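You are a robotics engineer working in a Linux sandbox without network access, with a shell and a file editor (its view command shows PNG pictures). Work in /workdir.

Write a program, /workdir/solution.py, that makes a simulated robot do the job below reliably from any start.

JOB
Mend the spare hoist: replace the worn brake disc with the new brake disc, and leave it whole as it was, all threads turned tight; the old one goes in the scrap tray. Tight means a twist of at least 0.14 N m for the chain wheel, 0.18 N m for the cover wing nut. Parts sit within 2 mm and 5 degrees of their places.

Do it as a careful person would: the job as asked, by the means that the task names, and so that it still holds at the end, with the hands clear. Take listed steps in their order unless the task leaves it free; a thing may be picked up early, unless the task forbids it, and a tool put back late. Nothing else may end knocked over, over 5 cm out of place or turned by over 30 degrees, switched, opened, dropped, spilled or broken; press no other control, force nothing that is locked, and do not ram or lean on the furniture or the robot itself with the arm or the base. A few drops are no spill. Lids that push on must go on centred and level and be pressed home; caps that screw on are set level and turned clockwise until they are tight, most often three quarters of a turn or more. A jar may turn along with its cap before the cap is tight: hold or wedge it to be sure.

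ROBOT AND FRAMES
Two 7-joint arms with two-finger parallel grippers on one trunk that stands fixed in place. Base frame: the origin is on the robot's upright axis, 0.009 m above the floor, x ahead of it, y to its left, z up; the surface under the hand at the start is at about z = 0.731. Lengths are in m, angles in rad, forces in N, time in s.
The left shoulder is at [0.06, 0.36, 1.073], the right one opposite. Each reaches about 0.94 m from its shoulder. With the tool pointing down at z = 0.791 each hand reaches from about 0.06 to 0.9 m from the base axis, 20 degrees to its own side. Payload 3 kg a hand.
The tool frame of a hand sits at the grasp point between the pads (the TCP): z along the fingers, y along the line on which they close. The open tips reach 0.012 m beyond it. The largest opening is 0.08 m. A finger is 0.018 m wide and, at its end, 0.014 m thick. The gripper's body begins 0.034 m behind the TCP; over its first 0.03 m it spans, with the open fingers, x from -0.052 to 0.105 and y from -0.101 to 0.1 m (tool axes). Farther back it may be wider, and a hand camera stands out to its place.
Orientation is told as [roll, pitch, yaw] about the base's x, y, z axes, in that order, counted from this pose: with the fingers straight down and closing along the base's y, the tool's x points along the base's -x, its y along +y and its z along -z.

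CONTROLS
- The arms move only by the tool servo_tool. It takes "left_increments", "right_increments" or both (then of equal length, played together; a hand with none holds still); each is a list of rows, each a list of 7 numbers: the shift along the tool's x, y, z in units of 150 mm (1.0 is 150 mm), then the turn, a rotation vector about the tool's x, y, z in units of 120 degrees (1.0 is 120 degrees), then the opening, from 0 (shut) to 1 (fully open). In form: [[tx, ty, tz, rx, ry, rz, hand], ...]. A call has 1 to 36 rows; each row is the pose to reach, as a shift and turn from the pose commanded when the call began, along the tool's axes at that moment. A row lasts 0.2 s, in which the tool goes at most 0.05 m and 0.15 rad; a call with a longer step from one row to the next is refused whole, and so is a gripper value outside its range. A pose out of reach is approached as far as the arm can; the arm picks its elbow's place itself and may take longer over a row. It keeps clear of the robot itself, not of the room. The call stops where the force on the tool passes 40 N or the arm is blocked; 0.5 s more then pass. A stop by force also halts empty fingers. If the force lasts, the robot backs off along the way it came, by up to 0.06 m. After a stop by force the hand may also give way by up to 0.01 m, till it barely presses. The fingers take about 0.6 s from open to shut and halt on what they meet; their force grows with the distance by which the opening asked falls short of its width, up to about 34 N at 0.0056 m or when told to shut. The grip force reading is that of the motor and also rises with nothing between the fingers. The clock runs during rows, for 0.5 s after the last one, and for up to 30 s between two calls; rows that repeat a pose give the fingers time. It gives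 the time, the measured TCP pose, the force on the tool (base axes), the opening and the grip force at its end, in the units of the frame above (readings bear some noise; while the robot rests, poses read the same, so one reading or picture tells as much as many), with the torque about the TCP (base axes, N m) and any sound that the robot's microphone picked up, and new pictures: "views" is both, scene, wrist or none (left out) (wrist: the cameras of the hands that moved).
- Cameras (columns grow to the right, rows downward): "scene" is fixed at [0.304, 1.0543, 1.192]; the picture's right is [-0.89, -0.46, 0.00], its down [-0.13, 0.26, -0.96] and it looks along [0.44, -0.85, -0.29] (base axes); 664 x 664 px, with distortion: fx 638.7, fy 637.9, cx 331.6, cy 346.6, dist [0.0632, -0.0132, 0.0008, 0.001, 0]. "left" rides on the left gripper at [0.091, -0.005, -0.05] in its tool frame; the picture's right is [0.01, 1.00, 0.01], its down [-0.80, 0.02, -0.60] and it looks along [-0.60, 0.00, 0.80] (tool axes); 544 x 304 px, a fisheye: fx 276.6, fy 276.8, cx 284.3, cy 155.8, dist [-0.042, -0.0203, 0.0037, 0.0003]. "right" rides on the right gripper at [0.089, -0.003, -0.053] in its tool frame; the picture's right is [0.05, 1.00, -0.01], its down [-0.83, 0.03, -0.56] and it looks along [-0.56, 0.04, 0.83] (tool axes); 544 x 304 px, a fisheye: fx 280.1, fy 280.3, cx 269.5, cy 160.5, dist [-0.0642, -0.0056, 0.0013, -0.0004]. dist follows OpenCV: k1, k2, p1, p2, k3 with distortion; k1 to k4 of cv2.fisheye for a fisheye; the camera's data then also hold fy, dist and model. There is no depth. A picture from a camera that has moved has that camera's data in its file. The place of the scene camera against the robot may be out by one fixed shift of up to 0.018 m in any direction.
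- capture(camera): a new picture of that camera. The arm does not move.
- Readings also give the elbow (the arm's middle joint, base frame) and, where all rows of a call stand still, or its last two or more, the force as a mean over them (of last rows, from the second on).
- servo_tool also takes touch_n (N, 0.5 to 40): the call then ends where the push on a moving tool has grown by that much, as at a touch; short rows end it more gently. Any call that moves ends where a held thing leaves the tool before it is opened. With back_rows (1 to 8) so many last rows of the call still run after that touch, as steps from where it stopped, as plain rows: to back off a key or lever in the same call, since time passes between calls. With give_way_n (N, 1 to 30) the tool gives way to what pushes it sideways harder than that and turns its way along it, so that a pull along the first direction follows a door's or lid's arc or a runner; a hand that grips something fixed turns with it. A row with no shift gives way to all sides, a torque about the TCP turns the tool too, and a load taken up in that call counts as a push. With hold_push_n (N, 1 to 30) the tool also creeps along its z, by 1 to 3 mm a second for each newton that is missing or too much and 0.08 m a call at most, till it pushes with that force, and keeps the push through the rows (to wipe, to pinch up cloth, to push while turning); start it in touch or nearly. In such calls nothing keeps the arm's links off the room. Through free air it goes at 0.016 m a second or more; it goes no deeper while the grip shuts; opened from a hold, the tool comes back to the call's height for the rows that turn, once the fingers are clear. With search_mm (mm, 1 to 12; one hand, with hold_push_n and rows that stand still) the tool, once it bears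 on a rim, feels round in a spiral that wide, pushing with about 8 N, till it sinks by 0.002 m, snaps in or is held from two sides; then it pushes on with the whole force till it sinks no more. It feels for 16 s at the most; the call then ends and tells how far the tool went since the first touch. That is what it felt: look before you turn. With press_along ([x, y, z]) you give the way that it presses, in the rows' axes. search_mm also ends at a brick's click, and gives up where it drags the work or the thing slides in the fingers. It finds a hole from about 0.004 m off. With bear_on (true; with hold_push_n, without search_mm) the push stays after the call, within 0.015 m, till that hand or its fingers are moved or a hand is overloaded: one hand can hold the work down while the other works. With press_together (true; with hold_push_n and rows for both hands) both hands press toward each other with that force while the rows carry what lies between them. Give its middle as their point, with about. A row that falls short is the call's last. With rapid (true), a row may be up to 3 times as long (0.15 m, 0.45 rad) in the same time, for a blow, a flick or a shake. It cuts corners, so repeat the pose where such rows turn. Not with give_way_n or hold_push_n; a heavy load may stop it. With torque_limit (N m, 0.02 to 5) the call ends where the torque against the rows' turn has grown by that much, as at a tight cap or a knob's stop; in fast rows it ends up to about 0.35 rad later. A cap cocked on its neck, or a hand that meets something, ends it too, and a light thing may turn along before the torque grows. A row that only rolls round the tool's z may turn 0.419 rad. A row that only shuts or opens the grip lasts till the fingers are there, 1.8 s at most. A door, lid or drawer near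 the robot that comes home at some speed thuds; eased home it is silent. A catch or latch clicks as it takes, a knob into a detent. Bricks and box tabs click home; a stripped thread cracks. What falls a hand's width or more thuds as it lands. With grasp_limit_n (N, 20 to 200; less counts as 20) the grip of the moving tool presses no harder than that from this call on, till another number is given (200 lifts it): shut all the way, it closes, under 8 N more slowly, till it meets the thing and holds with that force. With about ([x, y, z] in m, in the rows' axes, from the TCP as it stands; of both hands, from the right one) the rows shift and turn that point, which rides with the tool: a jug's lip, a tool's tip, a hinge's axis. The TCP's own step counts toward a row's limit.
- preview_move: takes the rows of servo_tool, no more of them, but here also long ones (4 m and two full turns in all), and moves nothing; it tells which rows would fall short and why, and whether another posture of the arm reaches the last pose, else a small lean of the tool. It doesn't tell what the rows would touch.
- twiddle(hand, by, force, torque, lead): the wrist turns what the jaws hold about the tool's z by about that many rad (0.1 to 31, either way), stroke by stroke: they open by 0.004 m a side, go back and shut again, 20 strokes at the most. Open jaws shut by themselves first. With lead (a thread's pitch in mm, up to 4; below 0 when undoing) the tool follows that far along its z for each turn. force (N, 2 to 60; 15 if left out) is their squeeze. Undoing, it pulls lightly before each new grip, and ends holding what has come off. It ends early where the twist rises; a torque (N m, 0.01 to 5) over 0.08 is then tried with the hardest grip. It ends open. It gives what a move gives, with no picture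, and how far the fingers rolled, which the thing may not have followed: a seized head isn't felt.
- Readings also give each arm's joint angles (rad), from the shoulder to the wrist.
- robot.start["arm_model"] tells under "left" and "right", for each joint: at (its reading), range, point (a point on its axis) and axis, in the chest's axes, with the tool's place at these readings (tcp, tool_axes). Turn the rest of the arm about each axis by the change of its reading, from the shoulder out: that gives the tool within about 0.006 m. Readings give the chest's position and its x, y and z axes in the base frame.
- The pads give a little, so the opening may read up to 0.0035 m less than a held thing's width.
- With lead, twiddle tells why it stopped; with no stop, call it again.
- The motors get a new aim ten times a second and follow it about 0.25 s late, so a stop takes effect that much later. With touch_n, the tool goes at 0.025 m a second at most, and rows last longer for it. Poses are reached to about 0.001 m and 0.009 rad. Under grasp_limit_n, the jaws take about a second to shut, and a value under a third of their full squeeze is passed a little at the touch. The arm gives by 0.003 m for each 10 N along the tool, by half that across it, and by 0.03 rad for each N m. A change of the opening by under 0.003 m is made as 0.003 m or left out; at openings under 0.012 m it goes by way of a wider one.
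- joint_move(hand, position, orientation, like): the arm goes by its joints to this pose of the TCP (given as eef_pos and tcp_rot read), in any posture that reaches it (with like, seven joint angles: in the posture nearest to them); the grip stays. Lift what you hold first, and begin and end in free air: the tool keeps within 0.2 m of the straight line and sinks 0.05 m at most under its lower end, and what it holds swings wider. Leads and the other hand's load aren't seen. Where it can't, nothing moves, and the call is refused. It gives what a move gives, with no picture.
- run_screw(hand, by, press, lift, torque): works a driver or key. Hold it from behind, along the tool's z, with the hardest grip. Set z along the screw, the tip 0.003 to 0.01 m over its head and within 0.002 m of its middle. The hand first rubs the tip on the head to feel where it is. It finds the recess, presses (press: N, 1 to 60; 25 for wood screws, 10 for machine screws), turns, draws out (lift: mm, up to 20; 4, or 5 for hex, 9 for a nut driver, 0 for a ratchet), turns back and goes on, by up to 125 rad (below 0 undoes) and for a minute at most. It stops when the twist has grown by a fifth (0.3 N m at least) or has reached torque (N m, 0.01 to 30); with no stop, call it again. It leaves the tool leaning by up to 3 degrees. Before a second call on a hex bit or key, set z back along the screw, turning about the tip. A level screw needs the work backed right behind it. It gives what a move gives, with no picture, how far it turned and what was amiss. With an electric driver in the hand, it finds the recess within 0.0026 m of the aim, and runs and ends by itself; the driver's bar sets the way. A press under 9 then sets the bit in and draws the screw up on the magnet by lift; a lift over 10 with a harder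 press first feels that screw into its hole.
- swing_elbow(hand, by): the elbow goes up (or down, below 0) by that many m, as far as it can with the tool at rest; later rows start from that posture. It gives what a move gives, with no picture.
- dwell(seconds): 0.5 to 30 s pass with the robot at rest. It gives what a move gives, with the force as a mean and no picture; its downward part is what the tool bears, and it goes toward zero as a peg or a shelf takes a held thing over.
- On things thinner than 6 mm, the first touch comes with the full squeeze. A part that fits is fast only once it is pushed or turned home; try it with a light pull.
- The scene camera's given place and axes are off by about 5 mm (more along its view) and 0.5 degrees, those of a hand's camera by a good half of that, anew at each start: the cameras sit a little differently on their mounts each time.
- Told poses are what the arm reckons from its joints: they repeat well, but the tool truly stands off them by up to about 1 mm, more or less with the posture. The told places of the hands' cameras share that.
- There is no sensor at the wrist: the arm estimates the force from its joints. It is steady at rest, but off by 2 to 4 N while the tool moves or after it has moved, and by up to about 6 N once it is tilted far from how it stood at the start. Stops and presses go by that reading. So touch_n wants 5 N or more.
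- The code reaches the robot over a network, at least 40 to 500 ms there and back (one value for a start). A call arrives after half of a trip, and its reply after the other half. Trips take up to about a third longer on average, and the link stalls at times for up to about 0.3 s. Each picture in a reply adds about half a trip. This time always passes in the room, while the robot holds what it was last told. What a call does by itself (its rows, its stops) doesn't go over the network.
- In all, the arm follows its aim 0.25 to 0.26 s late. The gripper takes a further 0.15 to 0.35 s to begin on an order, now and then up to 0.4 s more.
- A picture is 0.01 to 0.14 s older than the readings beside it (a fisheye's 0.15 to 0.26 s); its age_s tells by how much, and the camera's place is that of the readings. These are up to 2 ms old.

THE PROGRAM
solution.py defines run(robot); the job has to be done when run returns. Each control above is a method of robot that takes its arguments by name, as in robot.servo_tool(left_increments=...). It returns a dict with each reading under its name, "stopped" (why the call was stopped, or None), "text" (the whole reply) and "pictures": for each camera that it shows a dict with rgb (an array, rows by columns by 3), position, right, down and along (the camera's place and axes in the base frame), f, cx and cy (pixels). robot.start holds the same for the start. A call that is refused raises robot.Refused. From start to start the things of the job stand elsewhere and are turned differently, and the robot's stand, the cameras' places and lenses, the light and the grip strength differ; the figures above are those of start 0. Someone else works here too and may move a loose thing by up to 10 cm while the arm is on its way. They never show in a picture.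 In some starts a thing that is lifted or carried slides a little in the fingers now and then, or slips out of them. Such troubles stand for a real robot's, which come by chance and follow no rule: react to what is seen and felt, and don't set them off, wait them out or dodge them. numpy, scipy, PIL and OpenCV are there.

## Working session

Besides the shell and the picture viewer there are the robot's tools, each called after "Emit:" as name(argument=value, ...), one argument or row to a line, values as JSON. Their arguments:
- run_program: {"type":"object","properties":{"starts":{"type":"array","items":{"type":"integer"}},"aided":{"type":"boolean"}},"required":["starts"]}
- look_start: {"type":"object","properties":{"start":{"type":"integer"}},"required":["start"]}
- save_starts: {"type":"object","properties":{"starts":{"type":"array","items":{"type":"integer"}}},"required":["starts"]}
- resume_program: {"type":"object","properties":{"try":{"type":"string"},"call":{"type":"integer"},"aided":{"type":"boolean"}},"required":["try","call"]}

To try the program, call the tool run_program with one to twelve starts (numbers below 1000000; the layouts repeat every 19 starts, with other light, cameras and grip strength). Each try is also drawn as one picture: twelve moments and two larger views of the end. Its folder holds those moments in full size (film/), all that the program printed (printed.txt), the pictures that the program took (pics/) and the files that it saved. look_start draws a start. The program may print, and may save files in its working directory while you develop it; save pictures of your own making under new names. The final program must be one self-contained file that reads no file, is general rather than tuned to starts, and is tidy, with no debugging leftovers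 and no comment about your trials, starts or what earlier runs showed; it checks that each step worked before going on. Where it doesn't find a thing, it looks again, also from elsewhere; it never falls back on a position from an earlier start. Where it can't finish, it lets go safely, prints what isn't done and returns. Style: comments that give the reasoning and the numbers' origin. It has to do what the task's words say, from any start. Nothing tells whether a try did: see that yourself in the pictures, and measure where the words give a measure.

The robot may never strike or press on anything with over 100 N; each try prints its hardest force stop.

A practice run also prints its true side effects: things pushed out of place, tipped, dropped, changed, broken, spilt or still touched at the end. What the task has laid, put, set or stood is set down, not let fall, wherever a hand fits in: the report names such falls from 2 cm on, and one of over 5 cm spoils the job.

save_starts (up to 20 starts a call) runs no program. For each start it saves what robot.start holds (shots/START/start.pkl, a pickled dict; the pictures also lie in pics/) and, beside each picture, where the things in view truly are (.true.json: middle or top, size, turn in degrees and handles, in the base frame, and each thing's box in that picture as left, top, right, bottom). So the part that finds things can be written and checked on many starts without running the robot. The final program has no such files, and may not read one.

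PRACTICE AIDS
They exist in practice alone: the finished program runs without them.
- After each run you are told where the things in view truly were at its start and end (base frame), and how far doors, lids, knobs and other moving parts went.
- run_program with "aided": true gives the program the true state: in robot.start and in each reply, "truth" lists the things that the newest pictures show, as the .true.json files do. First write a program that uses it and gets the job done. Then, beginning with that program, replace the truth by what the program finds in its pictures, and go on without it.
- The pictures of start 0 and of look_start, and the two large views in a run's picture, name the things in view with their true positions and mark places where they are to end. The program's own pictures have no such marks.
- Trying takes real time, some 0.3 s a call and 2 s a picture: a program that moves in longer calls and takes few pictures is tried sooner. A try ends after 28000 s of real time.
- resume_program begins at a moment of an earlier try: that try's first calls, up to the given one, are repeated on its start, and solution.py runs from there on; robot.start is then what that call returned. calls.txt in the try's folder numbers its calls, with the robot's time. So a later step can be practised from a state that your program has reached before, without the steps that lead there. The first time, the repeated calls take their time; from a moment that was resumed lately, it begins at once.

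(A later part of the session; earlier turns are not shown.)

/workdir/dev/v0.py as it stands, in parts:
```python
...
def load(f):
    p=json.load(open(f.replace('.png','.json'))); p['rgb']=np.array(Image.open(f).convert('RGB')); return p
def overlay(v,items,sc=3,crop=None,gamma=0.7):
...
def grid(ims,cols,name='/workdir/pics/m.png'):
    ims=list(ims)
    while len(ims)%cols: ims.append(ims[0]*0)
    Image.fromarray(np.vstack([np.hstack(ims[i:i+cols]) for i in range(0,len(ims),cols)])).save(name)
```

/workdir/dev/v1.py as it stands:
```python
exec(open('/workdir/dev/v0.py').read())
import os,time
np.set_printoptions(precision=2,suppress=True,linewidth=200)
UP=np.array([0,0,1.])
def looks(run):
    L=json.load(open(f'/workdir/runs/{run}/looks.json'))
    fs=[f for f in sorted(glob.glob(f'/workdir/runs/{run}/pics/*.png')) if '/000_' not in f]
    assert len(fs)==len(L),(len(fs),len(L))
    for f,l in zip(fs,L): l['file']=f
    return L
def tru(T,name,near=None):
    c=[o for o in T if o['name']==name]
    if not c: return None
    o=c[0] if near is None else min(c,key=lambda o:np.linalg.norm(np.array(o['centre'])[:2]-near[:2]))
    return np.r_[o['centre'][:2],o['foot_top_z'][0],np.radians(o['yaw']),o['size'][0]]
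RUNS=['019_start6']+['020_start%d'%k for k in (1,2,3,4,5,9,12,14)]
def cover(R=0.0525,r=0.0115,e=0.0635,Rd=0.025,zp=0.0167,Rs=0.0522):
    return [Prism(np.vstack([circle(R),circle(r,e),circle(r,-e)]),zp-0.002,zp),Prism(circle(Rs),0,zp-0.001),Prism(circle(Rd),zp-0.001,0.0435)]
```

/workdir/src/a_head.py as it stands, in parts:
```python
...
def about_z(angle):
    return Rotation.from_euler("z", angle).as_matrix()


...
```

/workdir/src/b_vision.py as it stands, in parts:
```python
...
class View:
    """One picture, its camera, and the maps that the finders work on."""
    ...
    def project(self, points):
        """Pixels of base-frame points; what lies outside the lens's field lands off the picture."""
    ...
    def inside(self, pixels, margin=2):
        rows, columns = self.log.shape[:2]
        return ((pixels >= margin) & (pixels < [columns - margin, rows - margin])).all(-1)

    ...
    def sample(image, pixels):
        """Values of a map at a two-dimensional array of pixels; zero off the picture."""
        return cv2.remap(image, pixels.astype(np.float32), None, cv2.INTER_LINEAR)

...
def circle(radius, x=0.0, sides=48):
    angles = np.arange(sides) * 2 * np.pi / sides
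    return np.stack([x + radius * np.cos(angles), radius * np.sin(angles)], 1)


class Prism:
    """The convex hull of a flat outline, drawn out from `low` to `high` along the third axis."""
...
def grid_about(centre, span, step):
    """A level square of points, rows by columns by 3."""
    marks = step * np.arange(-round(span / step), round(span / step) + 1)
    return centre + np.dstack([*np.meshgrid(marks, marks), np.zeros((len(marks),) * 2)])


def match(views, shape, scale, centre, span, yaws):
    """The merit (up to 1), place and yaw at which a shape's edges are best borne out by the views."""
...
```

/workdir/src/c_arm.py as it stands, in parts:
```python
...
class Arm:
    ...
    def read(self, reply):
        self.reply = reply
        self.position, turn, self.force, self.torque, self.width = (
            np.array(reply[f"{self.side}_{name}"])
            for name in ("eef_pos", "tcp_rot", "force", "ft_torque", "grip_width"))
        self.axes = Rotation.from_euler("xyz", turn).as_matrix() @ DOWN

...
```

View /workdir/pics/m.png

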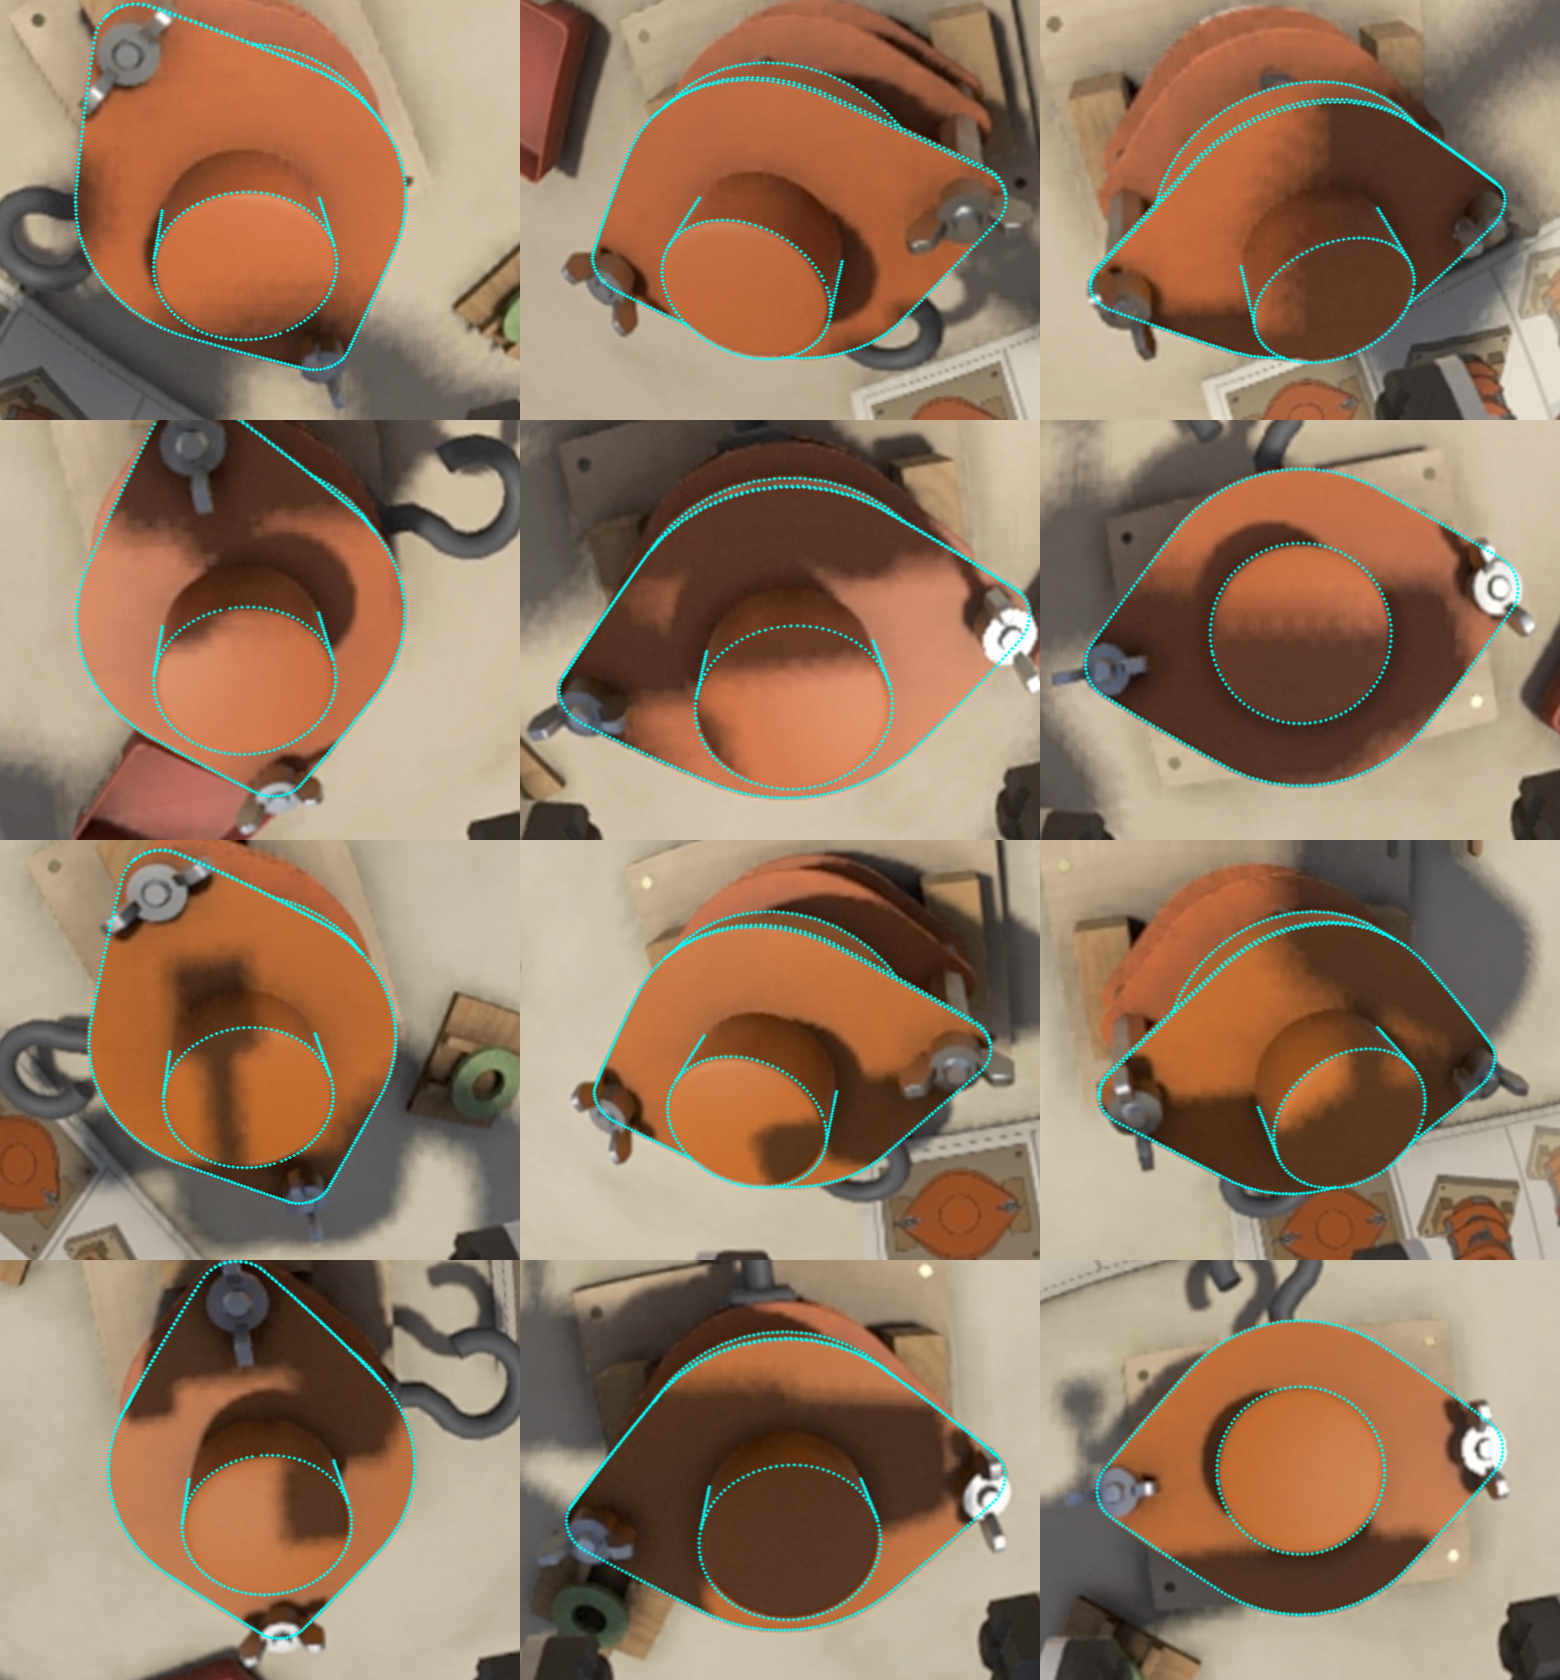

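```bash
cd /workdir && cat >> dev/v1.py <<'E'
import pickle
EDGE=np.array([[1,0,0],[0,0,-1],[0,1,0]],float)
wing=np.array([(0.006,0.001),(0.013,0.006),(0.0172,0.013),(0.0165,0.017),(0.013,0.0188),(0.010,0.017),(0.006,0.009)])
NUTS=[Prism(circle(0.008),0,0.01),Prism(circle(0.004),0.0099,0.01),Prism(wing,-0.0018,0.0018,EDGE),Prism(wing*[-1,1],-0.0018,0.0018,EDGE)]
def wrap(a,p): return (a+p/2)%p-p/2
E
cat > dev/f3.py <<'E'
exec(open('/workdir/dev/v1.py').read())
ims=[]
for run,side,F,r,H,t in pickle.load(open('dev/fits.pkl','rb')):
    L=looks(run); T=sum((l['truth'] for l in L[:6]),[])
    V=[View(load(f),r[5:]) for f in F]
    for k in (-1,1):
        seat=r[:3]+r[4]*(about_z(r[3])[:,0]*0.0635*k+0.0163*UP)
        tn=tru(T,'cover wing nut',seat)
        ys=np.radians(np.arange(0,180,10))
        ms=[match(V,NUTS,r[4],seat,0.001,[y])[0] for y in ys]
        y=ys[np.argmax(ms)]
        far=[m for m,yy in zip(ms,ys) if abs(wrap(yy-y,np.pi))>0.5]
        q=fit(V,NUTS,np.r_[seat,y,r[4]],[.002,.002,.002,.2,1e-6])
        print(run,side[0],k,'%.2f %.2f  err %.0f %.0f'%(max(ms),max(far),np.degrees(wrap(y-tn[3],np.pi)),np.degrees(wrap(q[3]-tn[3],np.pi))),(q[:3]-seat)*1000,(tn[:3]-seat)*1000)
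        if run in('020_start4',) and side=='left': ims+=[overlay(v,[(NUTS,q[:3],about_z(q[3]),q[4])],sc=3,crop=(260,260)) for v in V[1:]]
grid(ims,6)
E
python3 dev/f3.py
```

```text
019_start6 l -1 0.23 0.12  err -5 0 [0.16 0.24 1.22] [0.43 0.09 1.65]
019_start6 l 1 0.26 0.16  err 5 -0 [ 0.04 -0.28  0.59] [ 0.46 -0.06  0.65]
019_start6 r -1 0.22 0.12  err 5 0 [-0.    0.16  1.25] [ 0.04 -0.41  2.19]
019_start6 r 1 0.29 0.20  err 5 -1 [-0.04 -0.12  0.56] [ 0.33 -0.57  1.19]
020_start1 l -1 0.27 0.13  err -3 -1 [-0.04  0.15  1.83] [-0.83  0.44  2.42]
020_start1 l 1 0.28 0.16  err 3 -1 [ 0.14 -0.1   0.59] [-0.37 -0.27  0.42]
020_start1 r -1 0.26 0.14  err -3 0 [-0.19  0.27  1.97] [-0.27  0.22  2.41]
020_start1 r 1 0.30 0.17  err 3 -0 [-0.01 -0.01  0.39] [-0.53 -0.68  0.41]
020_start2 l -1 0.23 0.14  err -5 -1 [-0.08  0.05  1.49] [ 0.22 -0.52  2.36]
020_start2 l 1 0.29 0.14  err 1 -1 [ 0.05 -0.12  1.62] [ 0.72 -0.97  2.36]
020_start2 r -1 0.22 0.10  err -5 1 [0.55 0.64 1.52] [0.47 0.43 1.59]
020_start2 r 1 0.24 0.12  err 1 -0 [-0.7   0.04  2.12] [ 0.35 -0.59  1.59]
020_start3 l -1 0.27 0.15  err -2 0 [-0.11  0.46  1.77] [-0.13  1.06  3.37]
020_start3 l 1 0.28 0.15  err 4 -0 [ 0.42 -0.17  0.01] [1.05 0.56 1.37]
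020_start3 r -1 0.24 0.10  err -2 -1 [-0.08  0.39  2.19] [-0.42 -0.04  3.04]
020_start3 r 1 0.24 0.14  err 4 1 [ 0.29 -0.15  0.26] [ 0.14 -0.84  1.04]
020_start4 l -1 0.25 0.14  err 3 -1 [-0.16  0.17  0.38] [0.3  0.63 0.34]
020_start4 l 1 0.26 0.19  err 4 -0 [-0.04 -0.16  1.74] [ 0.09 -0.25  1.34]
020_start4 r -1 0.25 0.14  err 3 -0 [0.   0.12 0.48] [0.49 0.68 0.95]
020_start4 r 1 0.25 0.16  err -6 -0 [ 0.02 -0.17  1.81] [ 0.03 -0.92  1.95]
020_start5 l -1 0.27 0.17  err -4 0 [ 0.01  0.08 -0.02] [0.45 0.23 0.64]
020_start5 l 1 0.28 0.18  err -4 0 [-0.03 -0.12  0.26] [0.34 0.04 0.64]
020_start5 r -1 0.25 0.16  err -4 -0 [-0.02  0.1   0.25] [ 0.43  0.43 -0.02]
020_start5 r 1 0.30 0.19  err -4 -0 [-0.07 -0.24  0.41] [ 0.63 -0.14 -0.02]
020_start9 l -1 0.30 0.15  err -1 2 [ 0.15 -0.09  0.62] [0.06 0.62 0.24]
020_start9 l 1 0.32 0.20  err 1 0 [-0.42 -0.23  1.1 ] [-0.26  0.18  1.24]
020_start9 r -1 0.28 0.17  err -1 1 [-0.26  0.19  0.52] [-0.23  0.35  0.04]
020_start9 r 1 0.29 0.15  err 1 0 [ 0.11 -0.17  1.1 ] [-0.14 -0.21  1.04]
020_start12 l -1 0.23 0.16  err -4 1 [-0.13  0.02  0.36] [-0.93 -0.62  0.73]
020_start12 l 1 0.26 0.16  err -4 0 [-0.07  0.36  0.8 ] [-0.27 -0.43  0.73]
020_start12 r -1 0.24 0.15  err -4 1 [0.29 0.24 0.35] [1.05 0.16 1.43]
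020_start12 r 1 0.27 0.17  err -4 0 [-0.19 -0.21  0.25] [ 0.68 -0.35  1.43]
020_start14 l -1 0.24 0.13  err 3 0 [-0.19  0.12  1.42] [0.05 0.14 1.59]
020_start14 l 1 0.25 0.12  err -2 0 [ 0.16 -0.16  3.05] [ 0.09 -0.27  2.59]
020_start14 r -1 0.20 0.12  err 3 1 [0.16 0.05 1.37] [0.42 0.26 1.48]
020_start14 r 1 0.25 0.15  err -2 0 [ 0.13 -0.14  2.82] [-0.13 -0.62  2.48]
```

View /workdir/pics/m.png

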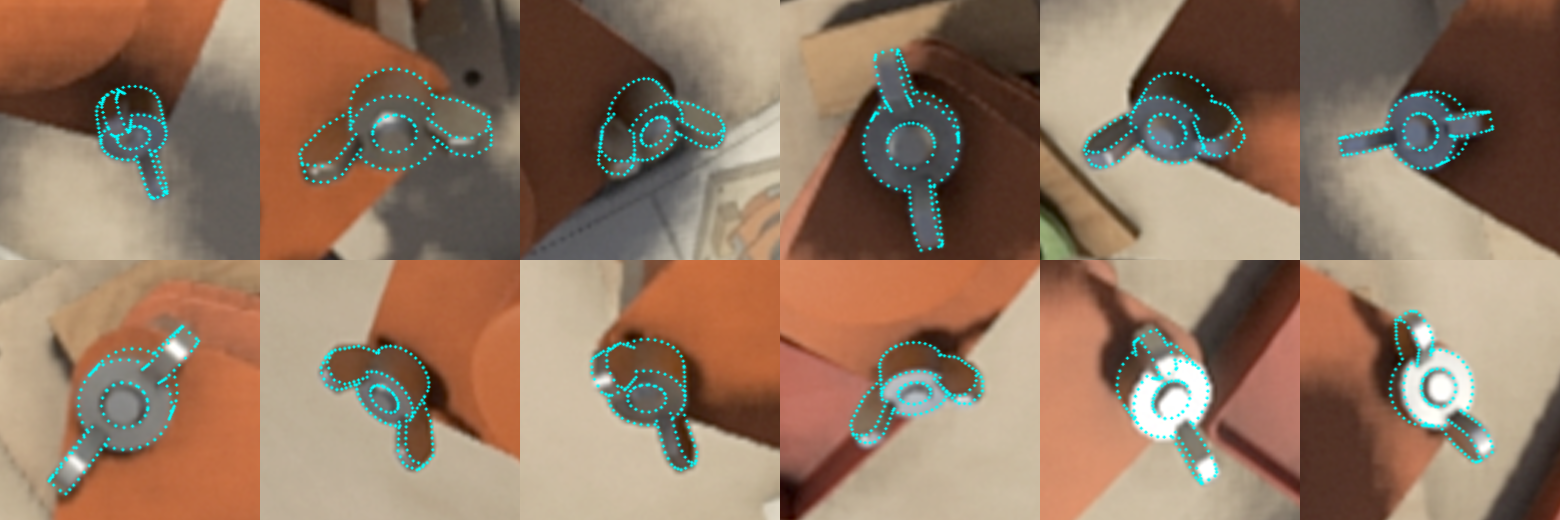

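```bash
cd /workdir && cat >> dev/v1.py <<'E'
WHEELS=[Prism(circle(0.046),0.0195,0.0225),Prism(circle(0.046),0.004,0.007),Prism(circle(0.019,sides=12),0.022,0.0343),Prism(circle(0.007),0.0342,0.0343)]
CAPS=[Prism(circle(0.0115),0,0.0145)]
DISCS=[Prism(circle(0.027),0,0.006),Prism(circle(0.0128),0.0059,0.006)]
def box(a,b): return [(a,b),(-a,b),(-a,-b),(a,-b)]
TRAYS=[Prism(box(0.066,0.051),0,0.029)]
SH={'wing nut':(NUTS,'cover wing nut',np.pi),'cover':(cover(),'hoist cover',np.pi),'shaft cap':(CAPS,'shaft cap',0.01),'chain wheel':(WHEELS,'chain wheel',np.pi/6),'new disc':(DISCS,'new brake disc',0.01),'tray':(TRAYS,'scrap tray',np.pi)}
E
cat > dev/f4.py <<'E'
exec(open('/workdir/dev/v1.py').read())
ims=[]
for run,side,F,r,H,t in pickle.load(open('dev/fits.pkl','rb')):
    for l in looks(run):
        if l['side']!=side or l['tag'] not in SH: continue
        shape,name,per=SH[l['tag']]; v=View(load(l['file']),r[5:]); tn=tru(l['truth'],name,v.eye+0.15*v.axes[:,2])
        if tn is None or tn[2]>0.8: continue
        s=r[4]; z=H-0.161*s+(0.017 if 'disc' in name else 0)
        if 'tray' in name: s=tn[4]/0.132; print([o['size'] for o in l['truth'] if o['name']==name])
        t0=time.time()
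        m,p,y=match([v],shape,s,np.r_[tn[:2]+[.004,-.007],z],0.03,np.arange(0,per,0.13))
        q=fit([v],shape,np.r_[p,y,s],[.003,.003,.0005,.2,1e-6])
        print(run,side[0],name,'%.2f'%m,(p-tn[:3])*1000,(q[:3]-tn[:3])*1000,'%.1f'%np.degrees(wrap(q[3]-tn[3],per)),'%.1fs'%(time.time()-t0))
        ims.append(overlay(v,[(shape,q[:3],about_z(q[3]),q[4])],sc=2,crop=(380,380)))
grid(ims,4)
E
python3 dev/f4.py
```

```text
019_start6 l new brake disc 0.69 [ 0.03 -0.39 -0.47] [-0.42 -0.09  0.09] 0.2 0.1s
[[0.123, 0.102, 0.027]]
019_start6 r scrap tray 0.49 [0.17 2.58 0.51] [1.01 3.37 0.54] -2.9 0.2s
[[0.123, 0.102, 0.027]]
019_start6 r scrap tray 0.54 [0.17 2.58 0.51] [-0.14  5.15  0.73] -2.1 0.2s
019_start6 r chain wheel 0.52 [-1.26 -3.05  0.51] [-0.88 -4.04 -0.36] 3.2 0.1s
019_start6 r shaft cap 0.62 [-0.65 -3.52  0.51] [-1.16 -4.59  0.41] 0.2 0.1s
019_start6 r hoist cover 0.50 [-1.16 -3.13  0.51] [-1.01 -2.   -1.71] -0.3 0.4s
019_start6 r cover wing nut 0.43 [-0.67 -2.33  0.51] [-0.24 -2.45  0.15] 0.2 0.3s
020_start2 l new brake disc 0.65 [-0.07 -0.22  0.27] [-0.64  0.16  0.47] -0.2 0.0s
020_start2 l chain wheel 0.65 [-0.3   0.16 -0.73] [-0.75  0.96 -1.56] -2.9 0.1s
020_start2 l shaft cap 0.56 [-1.15  0.73 -0.73] [-1.13  0.65 -0.82] -0.0 0.0s
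020_start2 l hoist cover 0.58 [-0.25  0.09 -0.73] [-0.64  0.09 -1.02] -0.3 0.3s
020_start2 l cover wing nut 0.39 [-1.2   0.8  -0.73] [-0.89  0.31 -0.66] -0.4 0.2s
[[0.132, 0.102, 0.029]]
020_start2 r scrap tray 0.42 [ 2.09  0.65 -0.03] [ 1.93  0.67 -0.35] -0.7 0.2s
[[0.132, 0.102, 0.029]]
020_start2 r scrap tray 0.51 [ 2.08 -1.24 -0.03] [1.86 0.5  0.03] -0.1 0.2s
020_start2 r cover wing nut 0.35 [ 0.56 -0.11 -0.03] [0.55 0.06 0.14] 0.6 0.3s
020_start9 l new brake disc 0.72 [-1.1  -0.62  0.01] [-0.62 -0.58  0.67] 0.2 0.0s
020_start9 l chain wheel 0.61 [-0.03  1.06  0.01] [-0.21  0.42 -0.55] -6.3 0.1s
020_start9 l shaft cap 0.55 [0.43 0.14 0.01] [-0.29  0.74 -0.11] 0.2 0.0s
020_start9 l hoist cover 0.56 [0.05 0.9  0.01] [-0.01  0.36  0.07] 0.3 0.4s
[[0.127, 0.111, 0.027]]
020_start9 r scrap tray 0.53 [5.85 5.94 0.18] [6.27 5.75 0.22] -0.2 0.1s
[[0.127, 0.111, 0.027]]
020_start9 r scrap tray 0.53 [-3.39  0.39  0.18] [-3.28  1.94  0.64] -0.3 0.1s
[[0.133, 0.108, 0.029]]
020_start14 r scrap tray 0.60 [ 0.28  0.44 -0.36] [-0.1  -0.21 -0.44] 0.3 0.1s
[[0.133, 0.108, 0.029]]
020_start14 r scrap tray 0.73 [ 0.27  0.46 -0.36] [-0.41 -0.35 -0.14] 0.4 0.1s
```

View /workdir/pics/m.png

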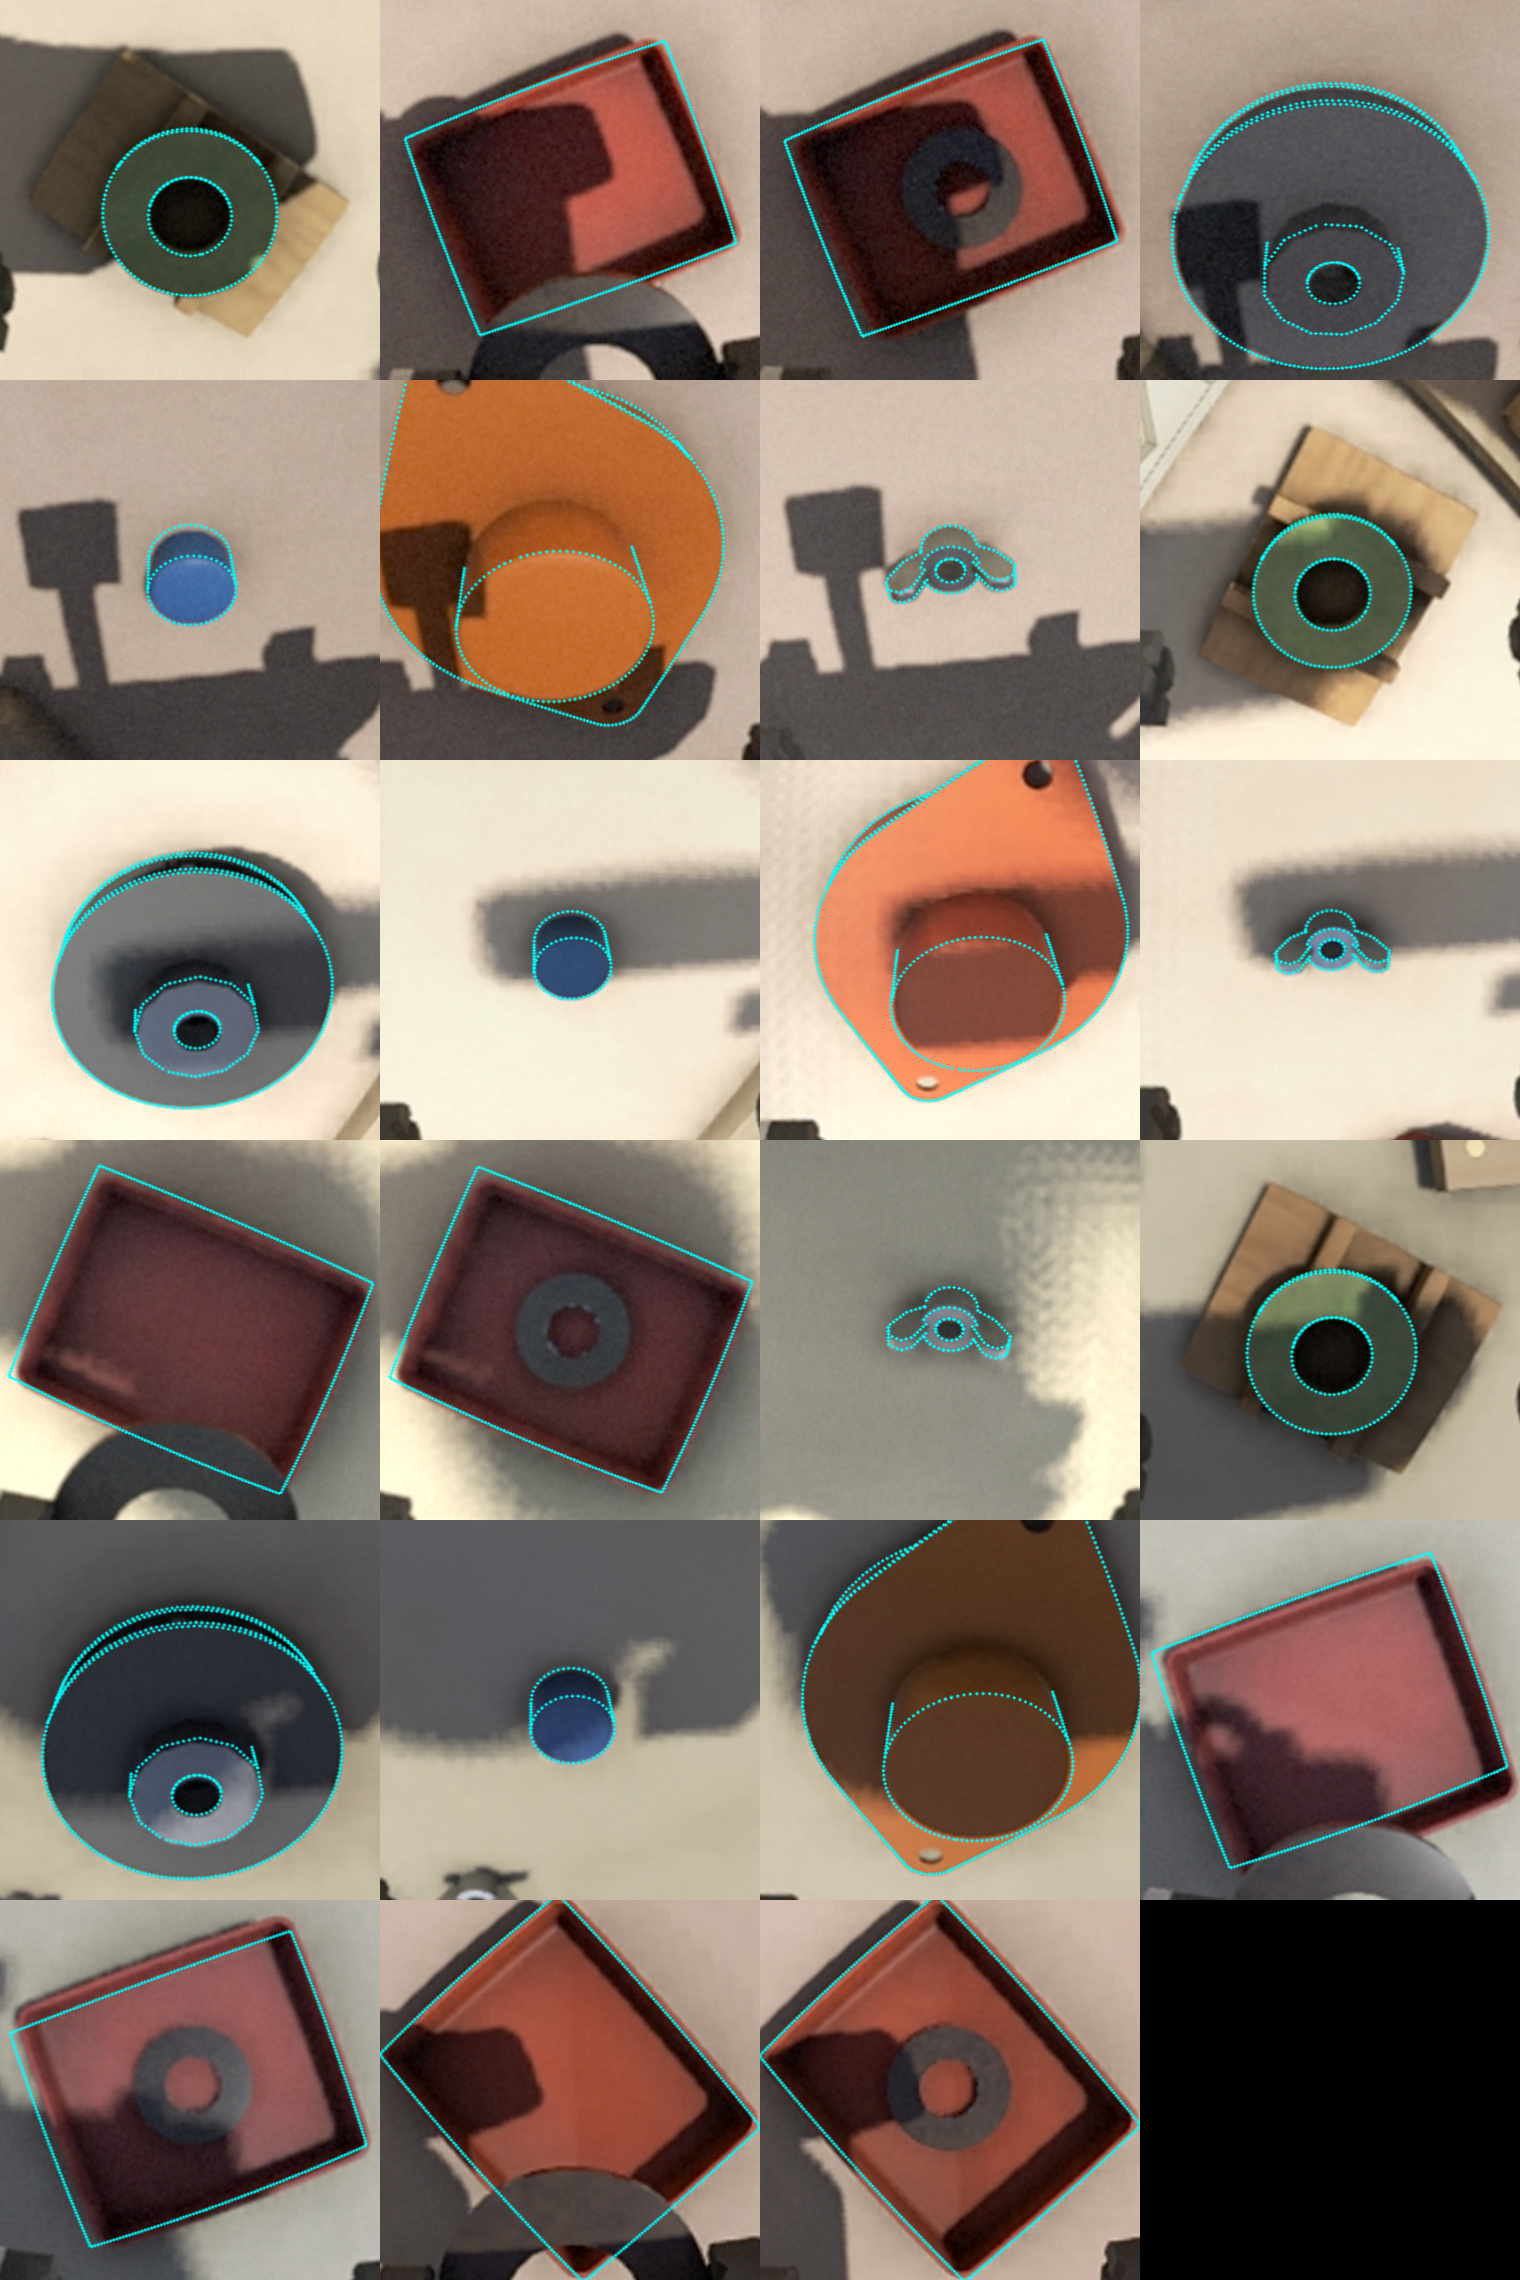

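```bash
cd /workdir && grep -n -A10 "def go" runs/019_start6/solution.py | head -14; grep -h age runs/019_start6/pics/2*right.json | head -3; python3 - <<'E'
import json,glob
for r in ('019_start6','020_start2','020_start9'):
    for s in ('left','right'):
        print(r,s,[json.load(open(f)).get('age_s') for f in sorted(glob.glob(f'/workdir/runs/{r}/pics/*{s}.json'))][-6:])
E
grep -B1 capture runs/019_start6/calls.txt | tail -5; grep -B1 capture runs/020_start2/calls.txt | tail -5;  grep -B1 capture runs/020_start9/calls.txt | tail -5; grep "fetch" runs/019_start6/log.txt | sed 's/, /,/g' | cut -c1-220 | head -14
```

```text
134:    def go(self, **options):
135-        """Carry out a plan that ends in free air, and see to it that the tool gets there."""
136-        goal = self.plan[-1]
137-        for _ in range(4):
138-            if not self.then(goal, rest=1).play(**options):
139-                raise Trouble(f"the {self.side} hand met something on its way")
140-            arrived = np.linalg.norm(self.position - goal[:3]) < 0.0015
141-            self.trim(0.4 if arrived else 0.9)
142-            if arrived:
143-                return
144-        raise Trouble(f"the {self.side} hand cannot reach {goal[:3].round(3)}")
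{"position": [0.69, -0.3558, 0.9847], "right": [-0.1003, -0.9949, 0.0048], "down": [-0.9897, 0.1003, 0.1016], "along": [-0.1016, 0.0054, -0.9948], "f": 264.4, "cx": 269.6, "cy": 154.5, "fy": 264.6, "dist": [-0.0578, 0.0128, 0.0051, 0.0006], "model": "fisheye", "age_s": 0.226}
{"position": [0.6899, -0.3561, 0.9845], "right": [-0.1007, -0.9949, 0.0056], "down": [-0.9897, 0.1007, 0.1017], "along": [-0.1017, 0.0047, -0.9948], "f": 264.4, "cx": 269.6, "cy": 154.5, "fy": 264.6, "dist": [-0.0578, 0.0128, 0.0051, 0.0006], "model": "fisheye", "age_s": 0.226}
{"position": [0.5061, -0.1524, 0.881], "right": [-0.8984, 0.4354, 0.0578], "down": [0.3734, 0.6882, 0.6221], "along": [0.231, 0.5805, -0.7809], "f": 264.4, "cx": 269.6, "cy": 154.5, "fy": 264.6, "dist": [-0.0578, 0.0128, 0.0051, 0.0006], "model": "fisheye", "age_s": 0.238}
019_start6 left [0.203, 0.196, 0.208, 0.219, 0.192, 0.195]
019_start6 right [0.226, 0.226, 0.238, 0.245, 0.253, 0.238]
020_start2 left [0.25, 0.257, 0.239, 0.228, 0.241, 0.247]
020_start2 right [0.193, 0.166, 0.197, 0.193, 0.178, 0.18]
020_start9 left [0.192, 0.199, 0.213, 0.191, 0.208, 0.212]
020_start9 right [0.195, 0.169, 0.172, 0.181, 0.179, 0.2]
280 657.3 s servo_tool
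281 657.5 s capture
--
291 688.2 s servo_tool
292 688.4 s capture
253 661.6 s servo_tool
254 661.9 s capture
--
302 808.6 s servo_tool
303 809.0 s capture
257 600.0 s servo_tool
258 600.1 s capture
--
273 630.5 s servo_tool
274 630.6 s capture
510 R fetch/locate/travel/go p=[0.5369,-0.0653,0.8298] r=[0.0,0.002,1.202] F=[1.1,0.6,0.5] Tz=0.15 w=0.0798/0   
512 R fetch/reach_round/travel/go p=[0.5387,-0.0651,0.8013] r=[0.0,0.002,1.22] F=[-0.1,-0.8,0.4] Tz=0.14 w=0.0518/0   
514 R screw_on/fetch/reach_round/go p=[0.5388,-0.0652,0.7706] r=[0.0,0.002,1.22] F=[0.0,-0.2,-0.1] Tz=0.10 w=0.0518/0   
516 R screw_on/fetch/shut p=[0.5388,-0.0651,0.7706] r=[0.0,0.002,1.22] F=[1.3,-0.3,0.0] Tz=0.10 w=0.0377/30   
622 R fetch/locate/travel/go p=[0.5366,-0.1748,0.8064] r=[0.0,-0.003,1.199] F=[0.9,-1.4,0.1] Tz=0.30 w=0.0798/0   
624 R fetch/reach_round/travel/go p=[0.5368,-0.175,0.7765] r=[0.0,-0.002,1.199] F=[0.5,-0.2,0.8] Tz=0.19 w=0.0364/0   
627 R fit_cap/fetch/reach_round/go p=[0.5375,-0.1748,0.7471] r=[0.0,-0.002,1.199] F=[0.4,-0.5,0.3] Tz=0.02 w=0.0364/0   
628 R fit_cap/fetch/shut p=[0.5375,-0.1748,0.7471] r=[0.0,-0.002,1.199] F=[0.4,-0.5,0.3] Tz=0.01 w=0.0226/30   
657 R fetch/locate/travel/go p=[0.4763,-0.3148,0.8271] r=[0.0,-0.002,1.201] F=[1.3,-0.3,0.7] Tz=0.20 w=0.0795/0   
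661 R fetch/reach_round/travel/go p=[0.4768,-0.3156,0.7975] r=[-0.004,-0.003,-0.085] F=[-0.6,-0.1,-0.2] Tz=0.07 w=0.0645/0   
663 R fit_cover/fetch/reach_round/go p=[0.476,-0.3149,0.7672] r=[0.005,0.0,-0.084] F=[0.9,-1.2,2.2] Tz=0.07 w=0.0645/0   
665 R fit_cover/fetch/shut p=[0.476,-0.315,0.7675] r=[-0.005,-0.003,-0.091] F=[0.8,-0.5,1.3] Tz=0.14 w=0.0509/31   [('cover',0.476,-0.313,0.732,-95.0,0)]
688 R fetch/locate/travel/go p=[0.4668,0.0249,0.8072] r=[-0.002,0.0,1.201] F=[0.8,-0.3,0.5] Tz=0.05 w=0.0799/0   
692 R fetch/reach_round/travel/go p=[0.4688,0.0242,0.7784] r=[0.002,-0.002,-0.347] F=[0.9,-1.3,1.0] Tz=0.05 w=0.0296/0   
```

```bash
cd /workdir && cat > dev/f5.py <<'E'
exec(open('/workdir/dev/v1.py').read())
W={'hoist cover':([1,-1,0],circle(0.02,sides=12),0.0435),'scrap tray':([1,-1,0],circle(0.04,sides=12),0.004),'new brake disc':([-1,2,-1],circle(0.02,sides=12),0.006),'shaft cap':([-1,0,1],circle(0.005,sides=12),0.0145)}
res={k:[] for k in W}; tab={k:[] for k in W}
for run in RUNS:
    for l in looks(run):
        v=View(load(l['file']))
        for name,(w,pts,z) in W.items():
            t=tru(l['truth'],name)
            if t is None or (name=='shaft cap' and t[2]>0.8): continue
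            if l['tag']=='survey' and name!='hoist cover': continue
            m=v.log@np.float32(w); m-=np.median(m[:220,60:-60])
            px=v.project(t[:3]+np.c_[pts,np.full(12,z)][None])
            if not v.inside(px).all(): continue
            x=v.sample(m,px)[0]; res[name].append((np.percentile(x,25),np.median(x),run[4:]+l['file'][-14:-4]))
            if l['tag']=='overview':
                g=v.project(grid_about(np.array([0.47,0.1 if l['side']=='left' else -0.1,0.735]),0.08,0.004)); x=v.sample(m,g)[v.inside(g)]; tab[name].append(np.percentile(x,99))
for k in W:
    r=sorted(res[k]); print(k,len(r),[('%.2f %.2f %s'%a) for a in r[:8]],'median %.2f'%r[len(r)//2][0],'table',np.sort(tab[k])[-4:])
E
python3 dev/f5.py
```

```text
hoist cover 162 ['-0.08 -0.06 start4s/002_left', '-0.06 0.41 start3s/040_left', '-0.03 0.54 start2s/051_left', '-0.03 -0.01 start14s/002_left', '-0.02 0.31 start1s/002_left', '-0.01 0.00 start12s/002_left', '0.00 0.50 start4/004_right', '0.00 0.64 start5s/038_left'] median 0.50 table [0.02 0.02 0.02 0.05]
scrap tray 35 ['-0.02 0.16 start12s/053_left', '-0.01 0.05 start2s/051_left', '-0.01 0.06 start9s/053_left', '0.04 0.87 start6/327_right', '0.37 0.50 start6s/250_left', '0.47 0.48 start2/221_right', '0.49 0.51 start2/213_right', '0.49 0.60 start14s/125_left'] median 0.58 table [0.01 0.02 0.02 0.02]
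new brake disc 32 ['-0.42 -0.41 start2/110_right', '-0.39 -0.01 start2/004_right', '-0.30 -0.26 start14/004_right', '0.09 0.38 start6/109_right', '0.19 0.34 start12/004_right', '0.21 0.37 start5s/002_left', '0.22 0.42 start12/126_right', '0.28 0.31 start9s/258_left'] median 0.38 table [0.03 0.03 0.04 0.05]
shaft cap 8 ['0.11 0.12 start2s/225_left', '0.66 0.81 start2s/238_left', '0.84 0.90 start6s/250_left', '1.00 1.03 start6/226_right', '1.01 1.02 start6/233_right', '1.01 1.02 start9s/302_left', '1.10 1.12 start2s/268_left', '1.23 1.39 start6/309_right'] median 1.01 table []
```

```bash
cd /workdir && cat > dev/f6.py <<'E'
exec(open('/workdir/dev/v1.py').read())
ims=[]
for s in range(19):
    p=load(f'shots/{s}/pics/000_scene.png'); p.setdefault('model','pin'); v=View(p)
    G=grid_about(np.array([0.6,0,0.735]),0.7,0.005).transpose(1,0,2)[::-1,::-1]
    im=v.sample(p['rgb'],v.project(G)).copy()
    for x in (0.2,0.3,0.4): r=int((1.3-x)/0.005); im[r,::3]=(255,0,255)
    for y in (-0.4,0,0.4): r=int((0.7-y)/0.005); im[::3,r]=(255,0,255)
    cv2.putText(im,str(s),(3,15),0,0.5,(255,255,0)); ims.append(im)
grid(ims,5)
E
python3 dev/f6.py
```

```text
(no output)
```

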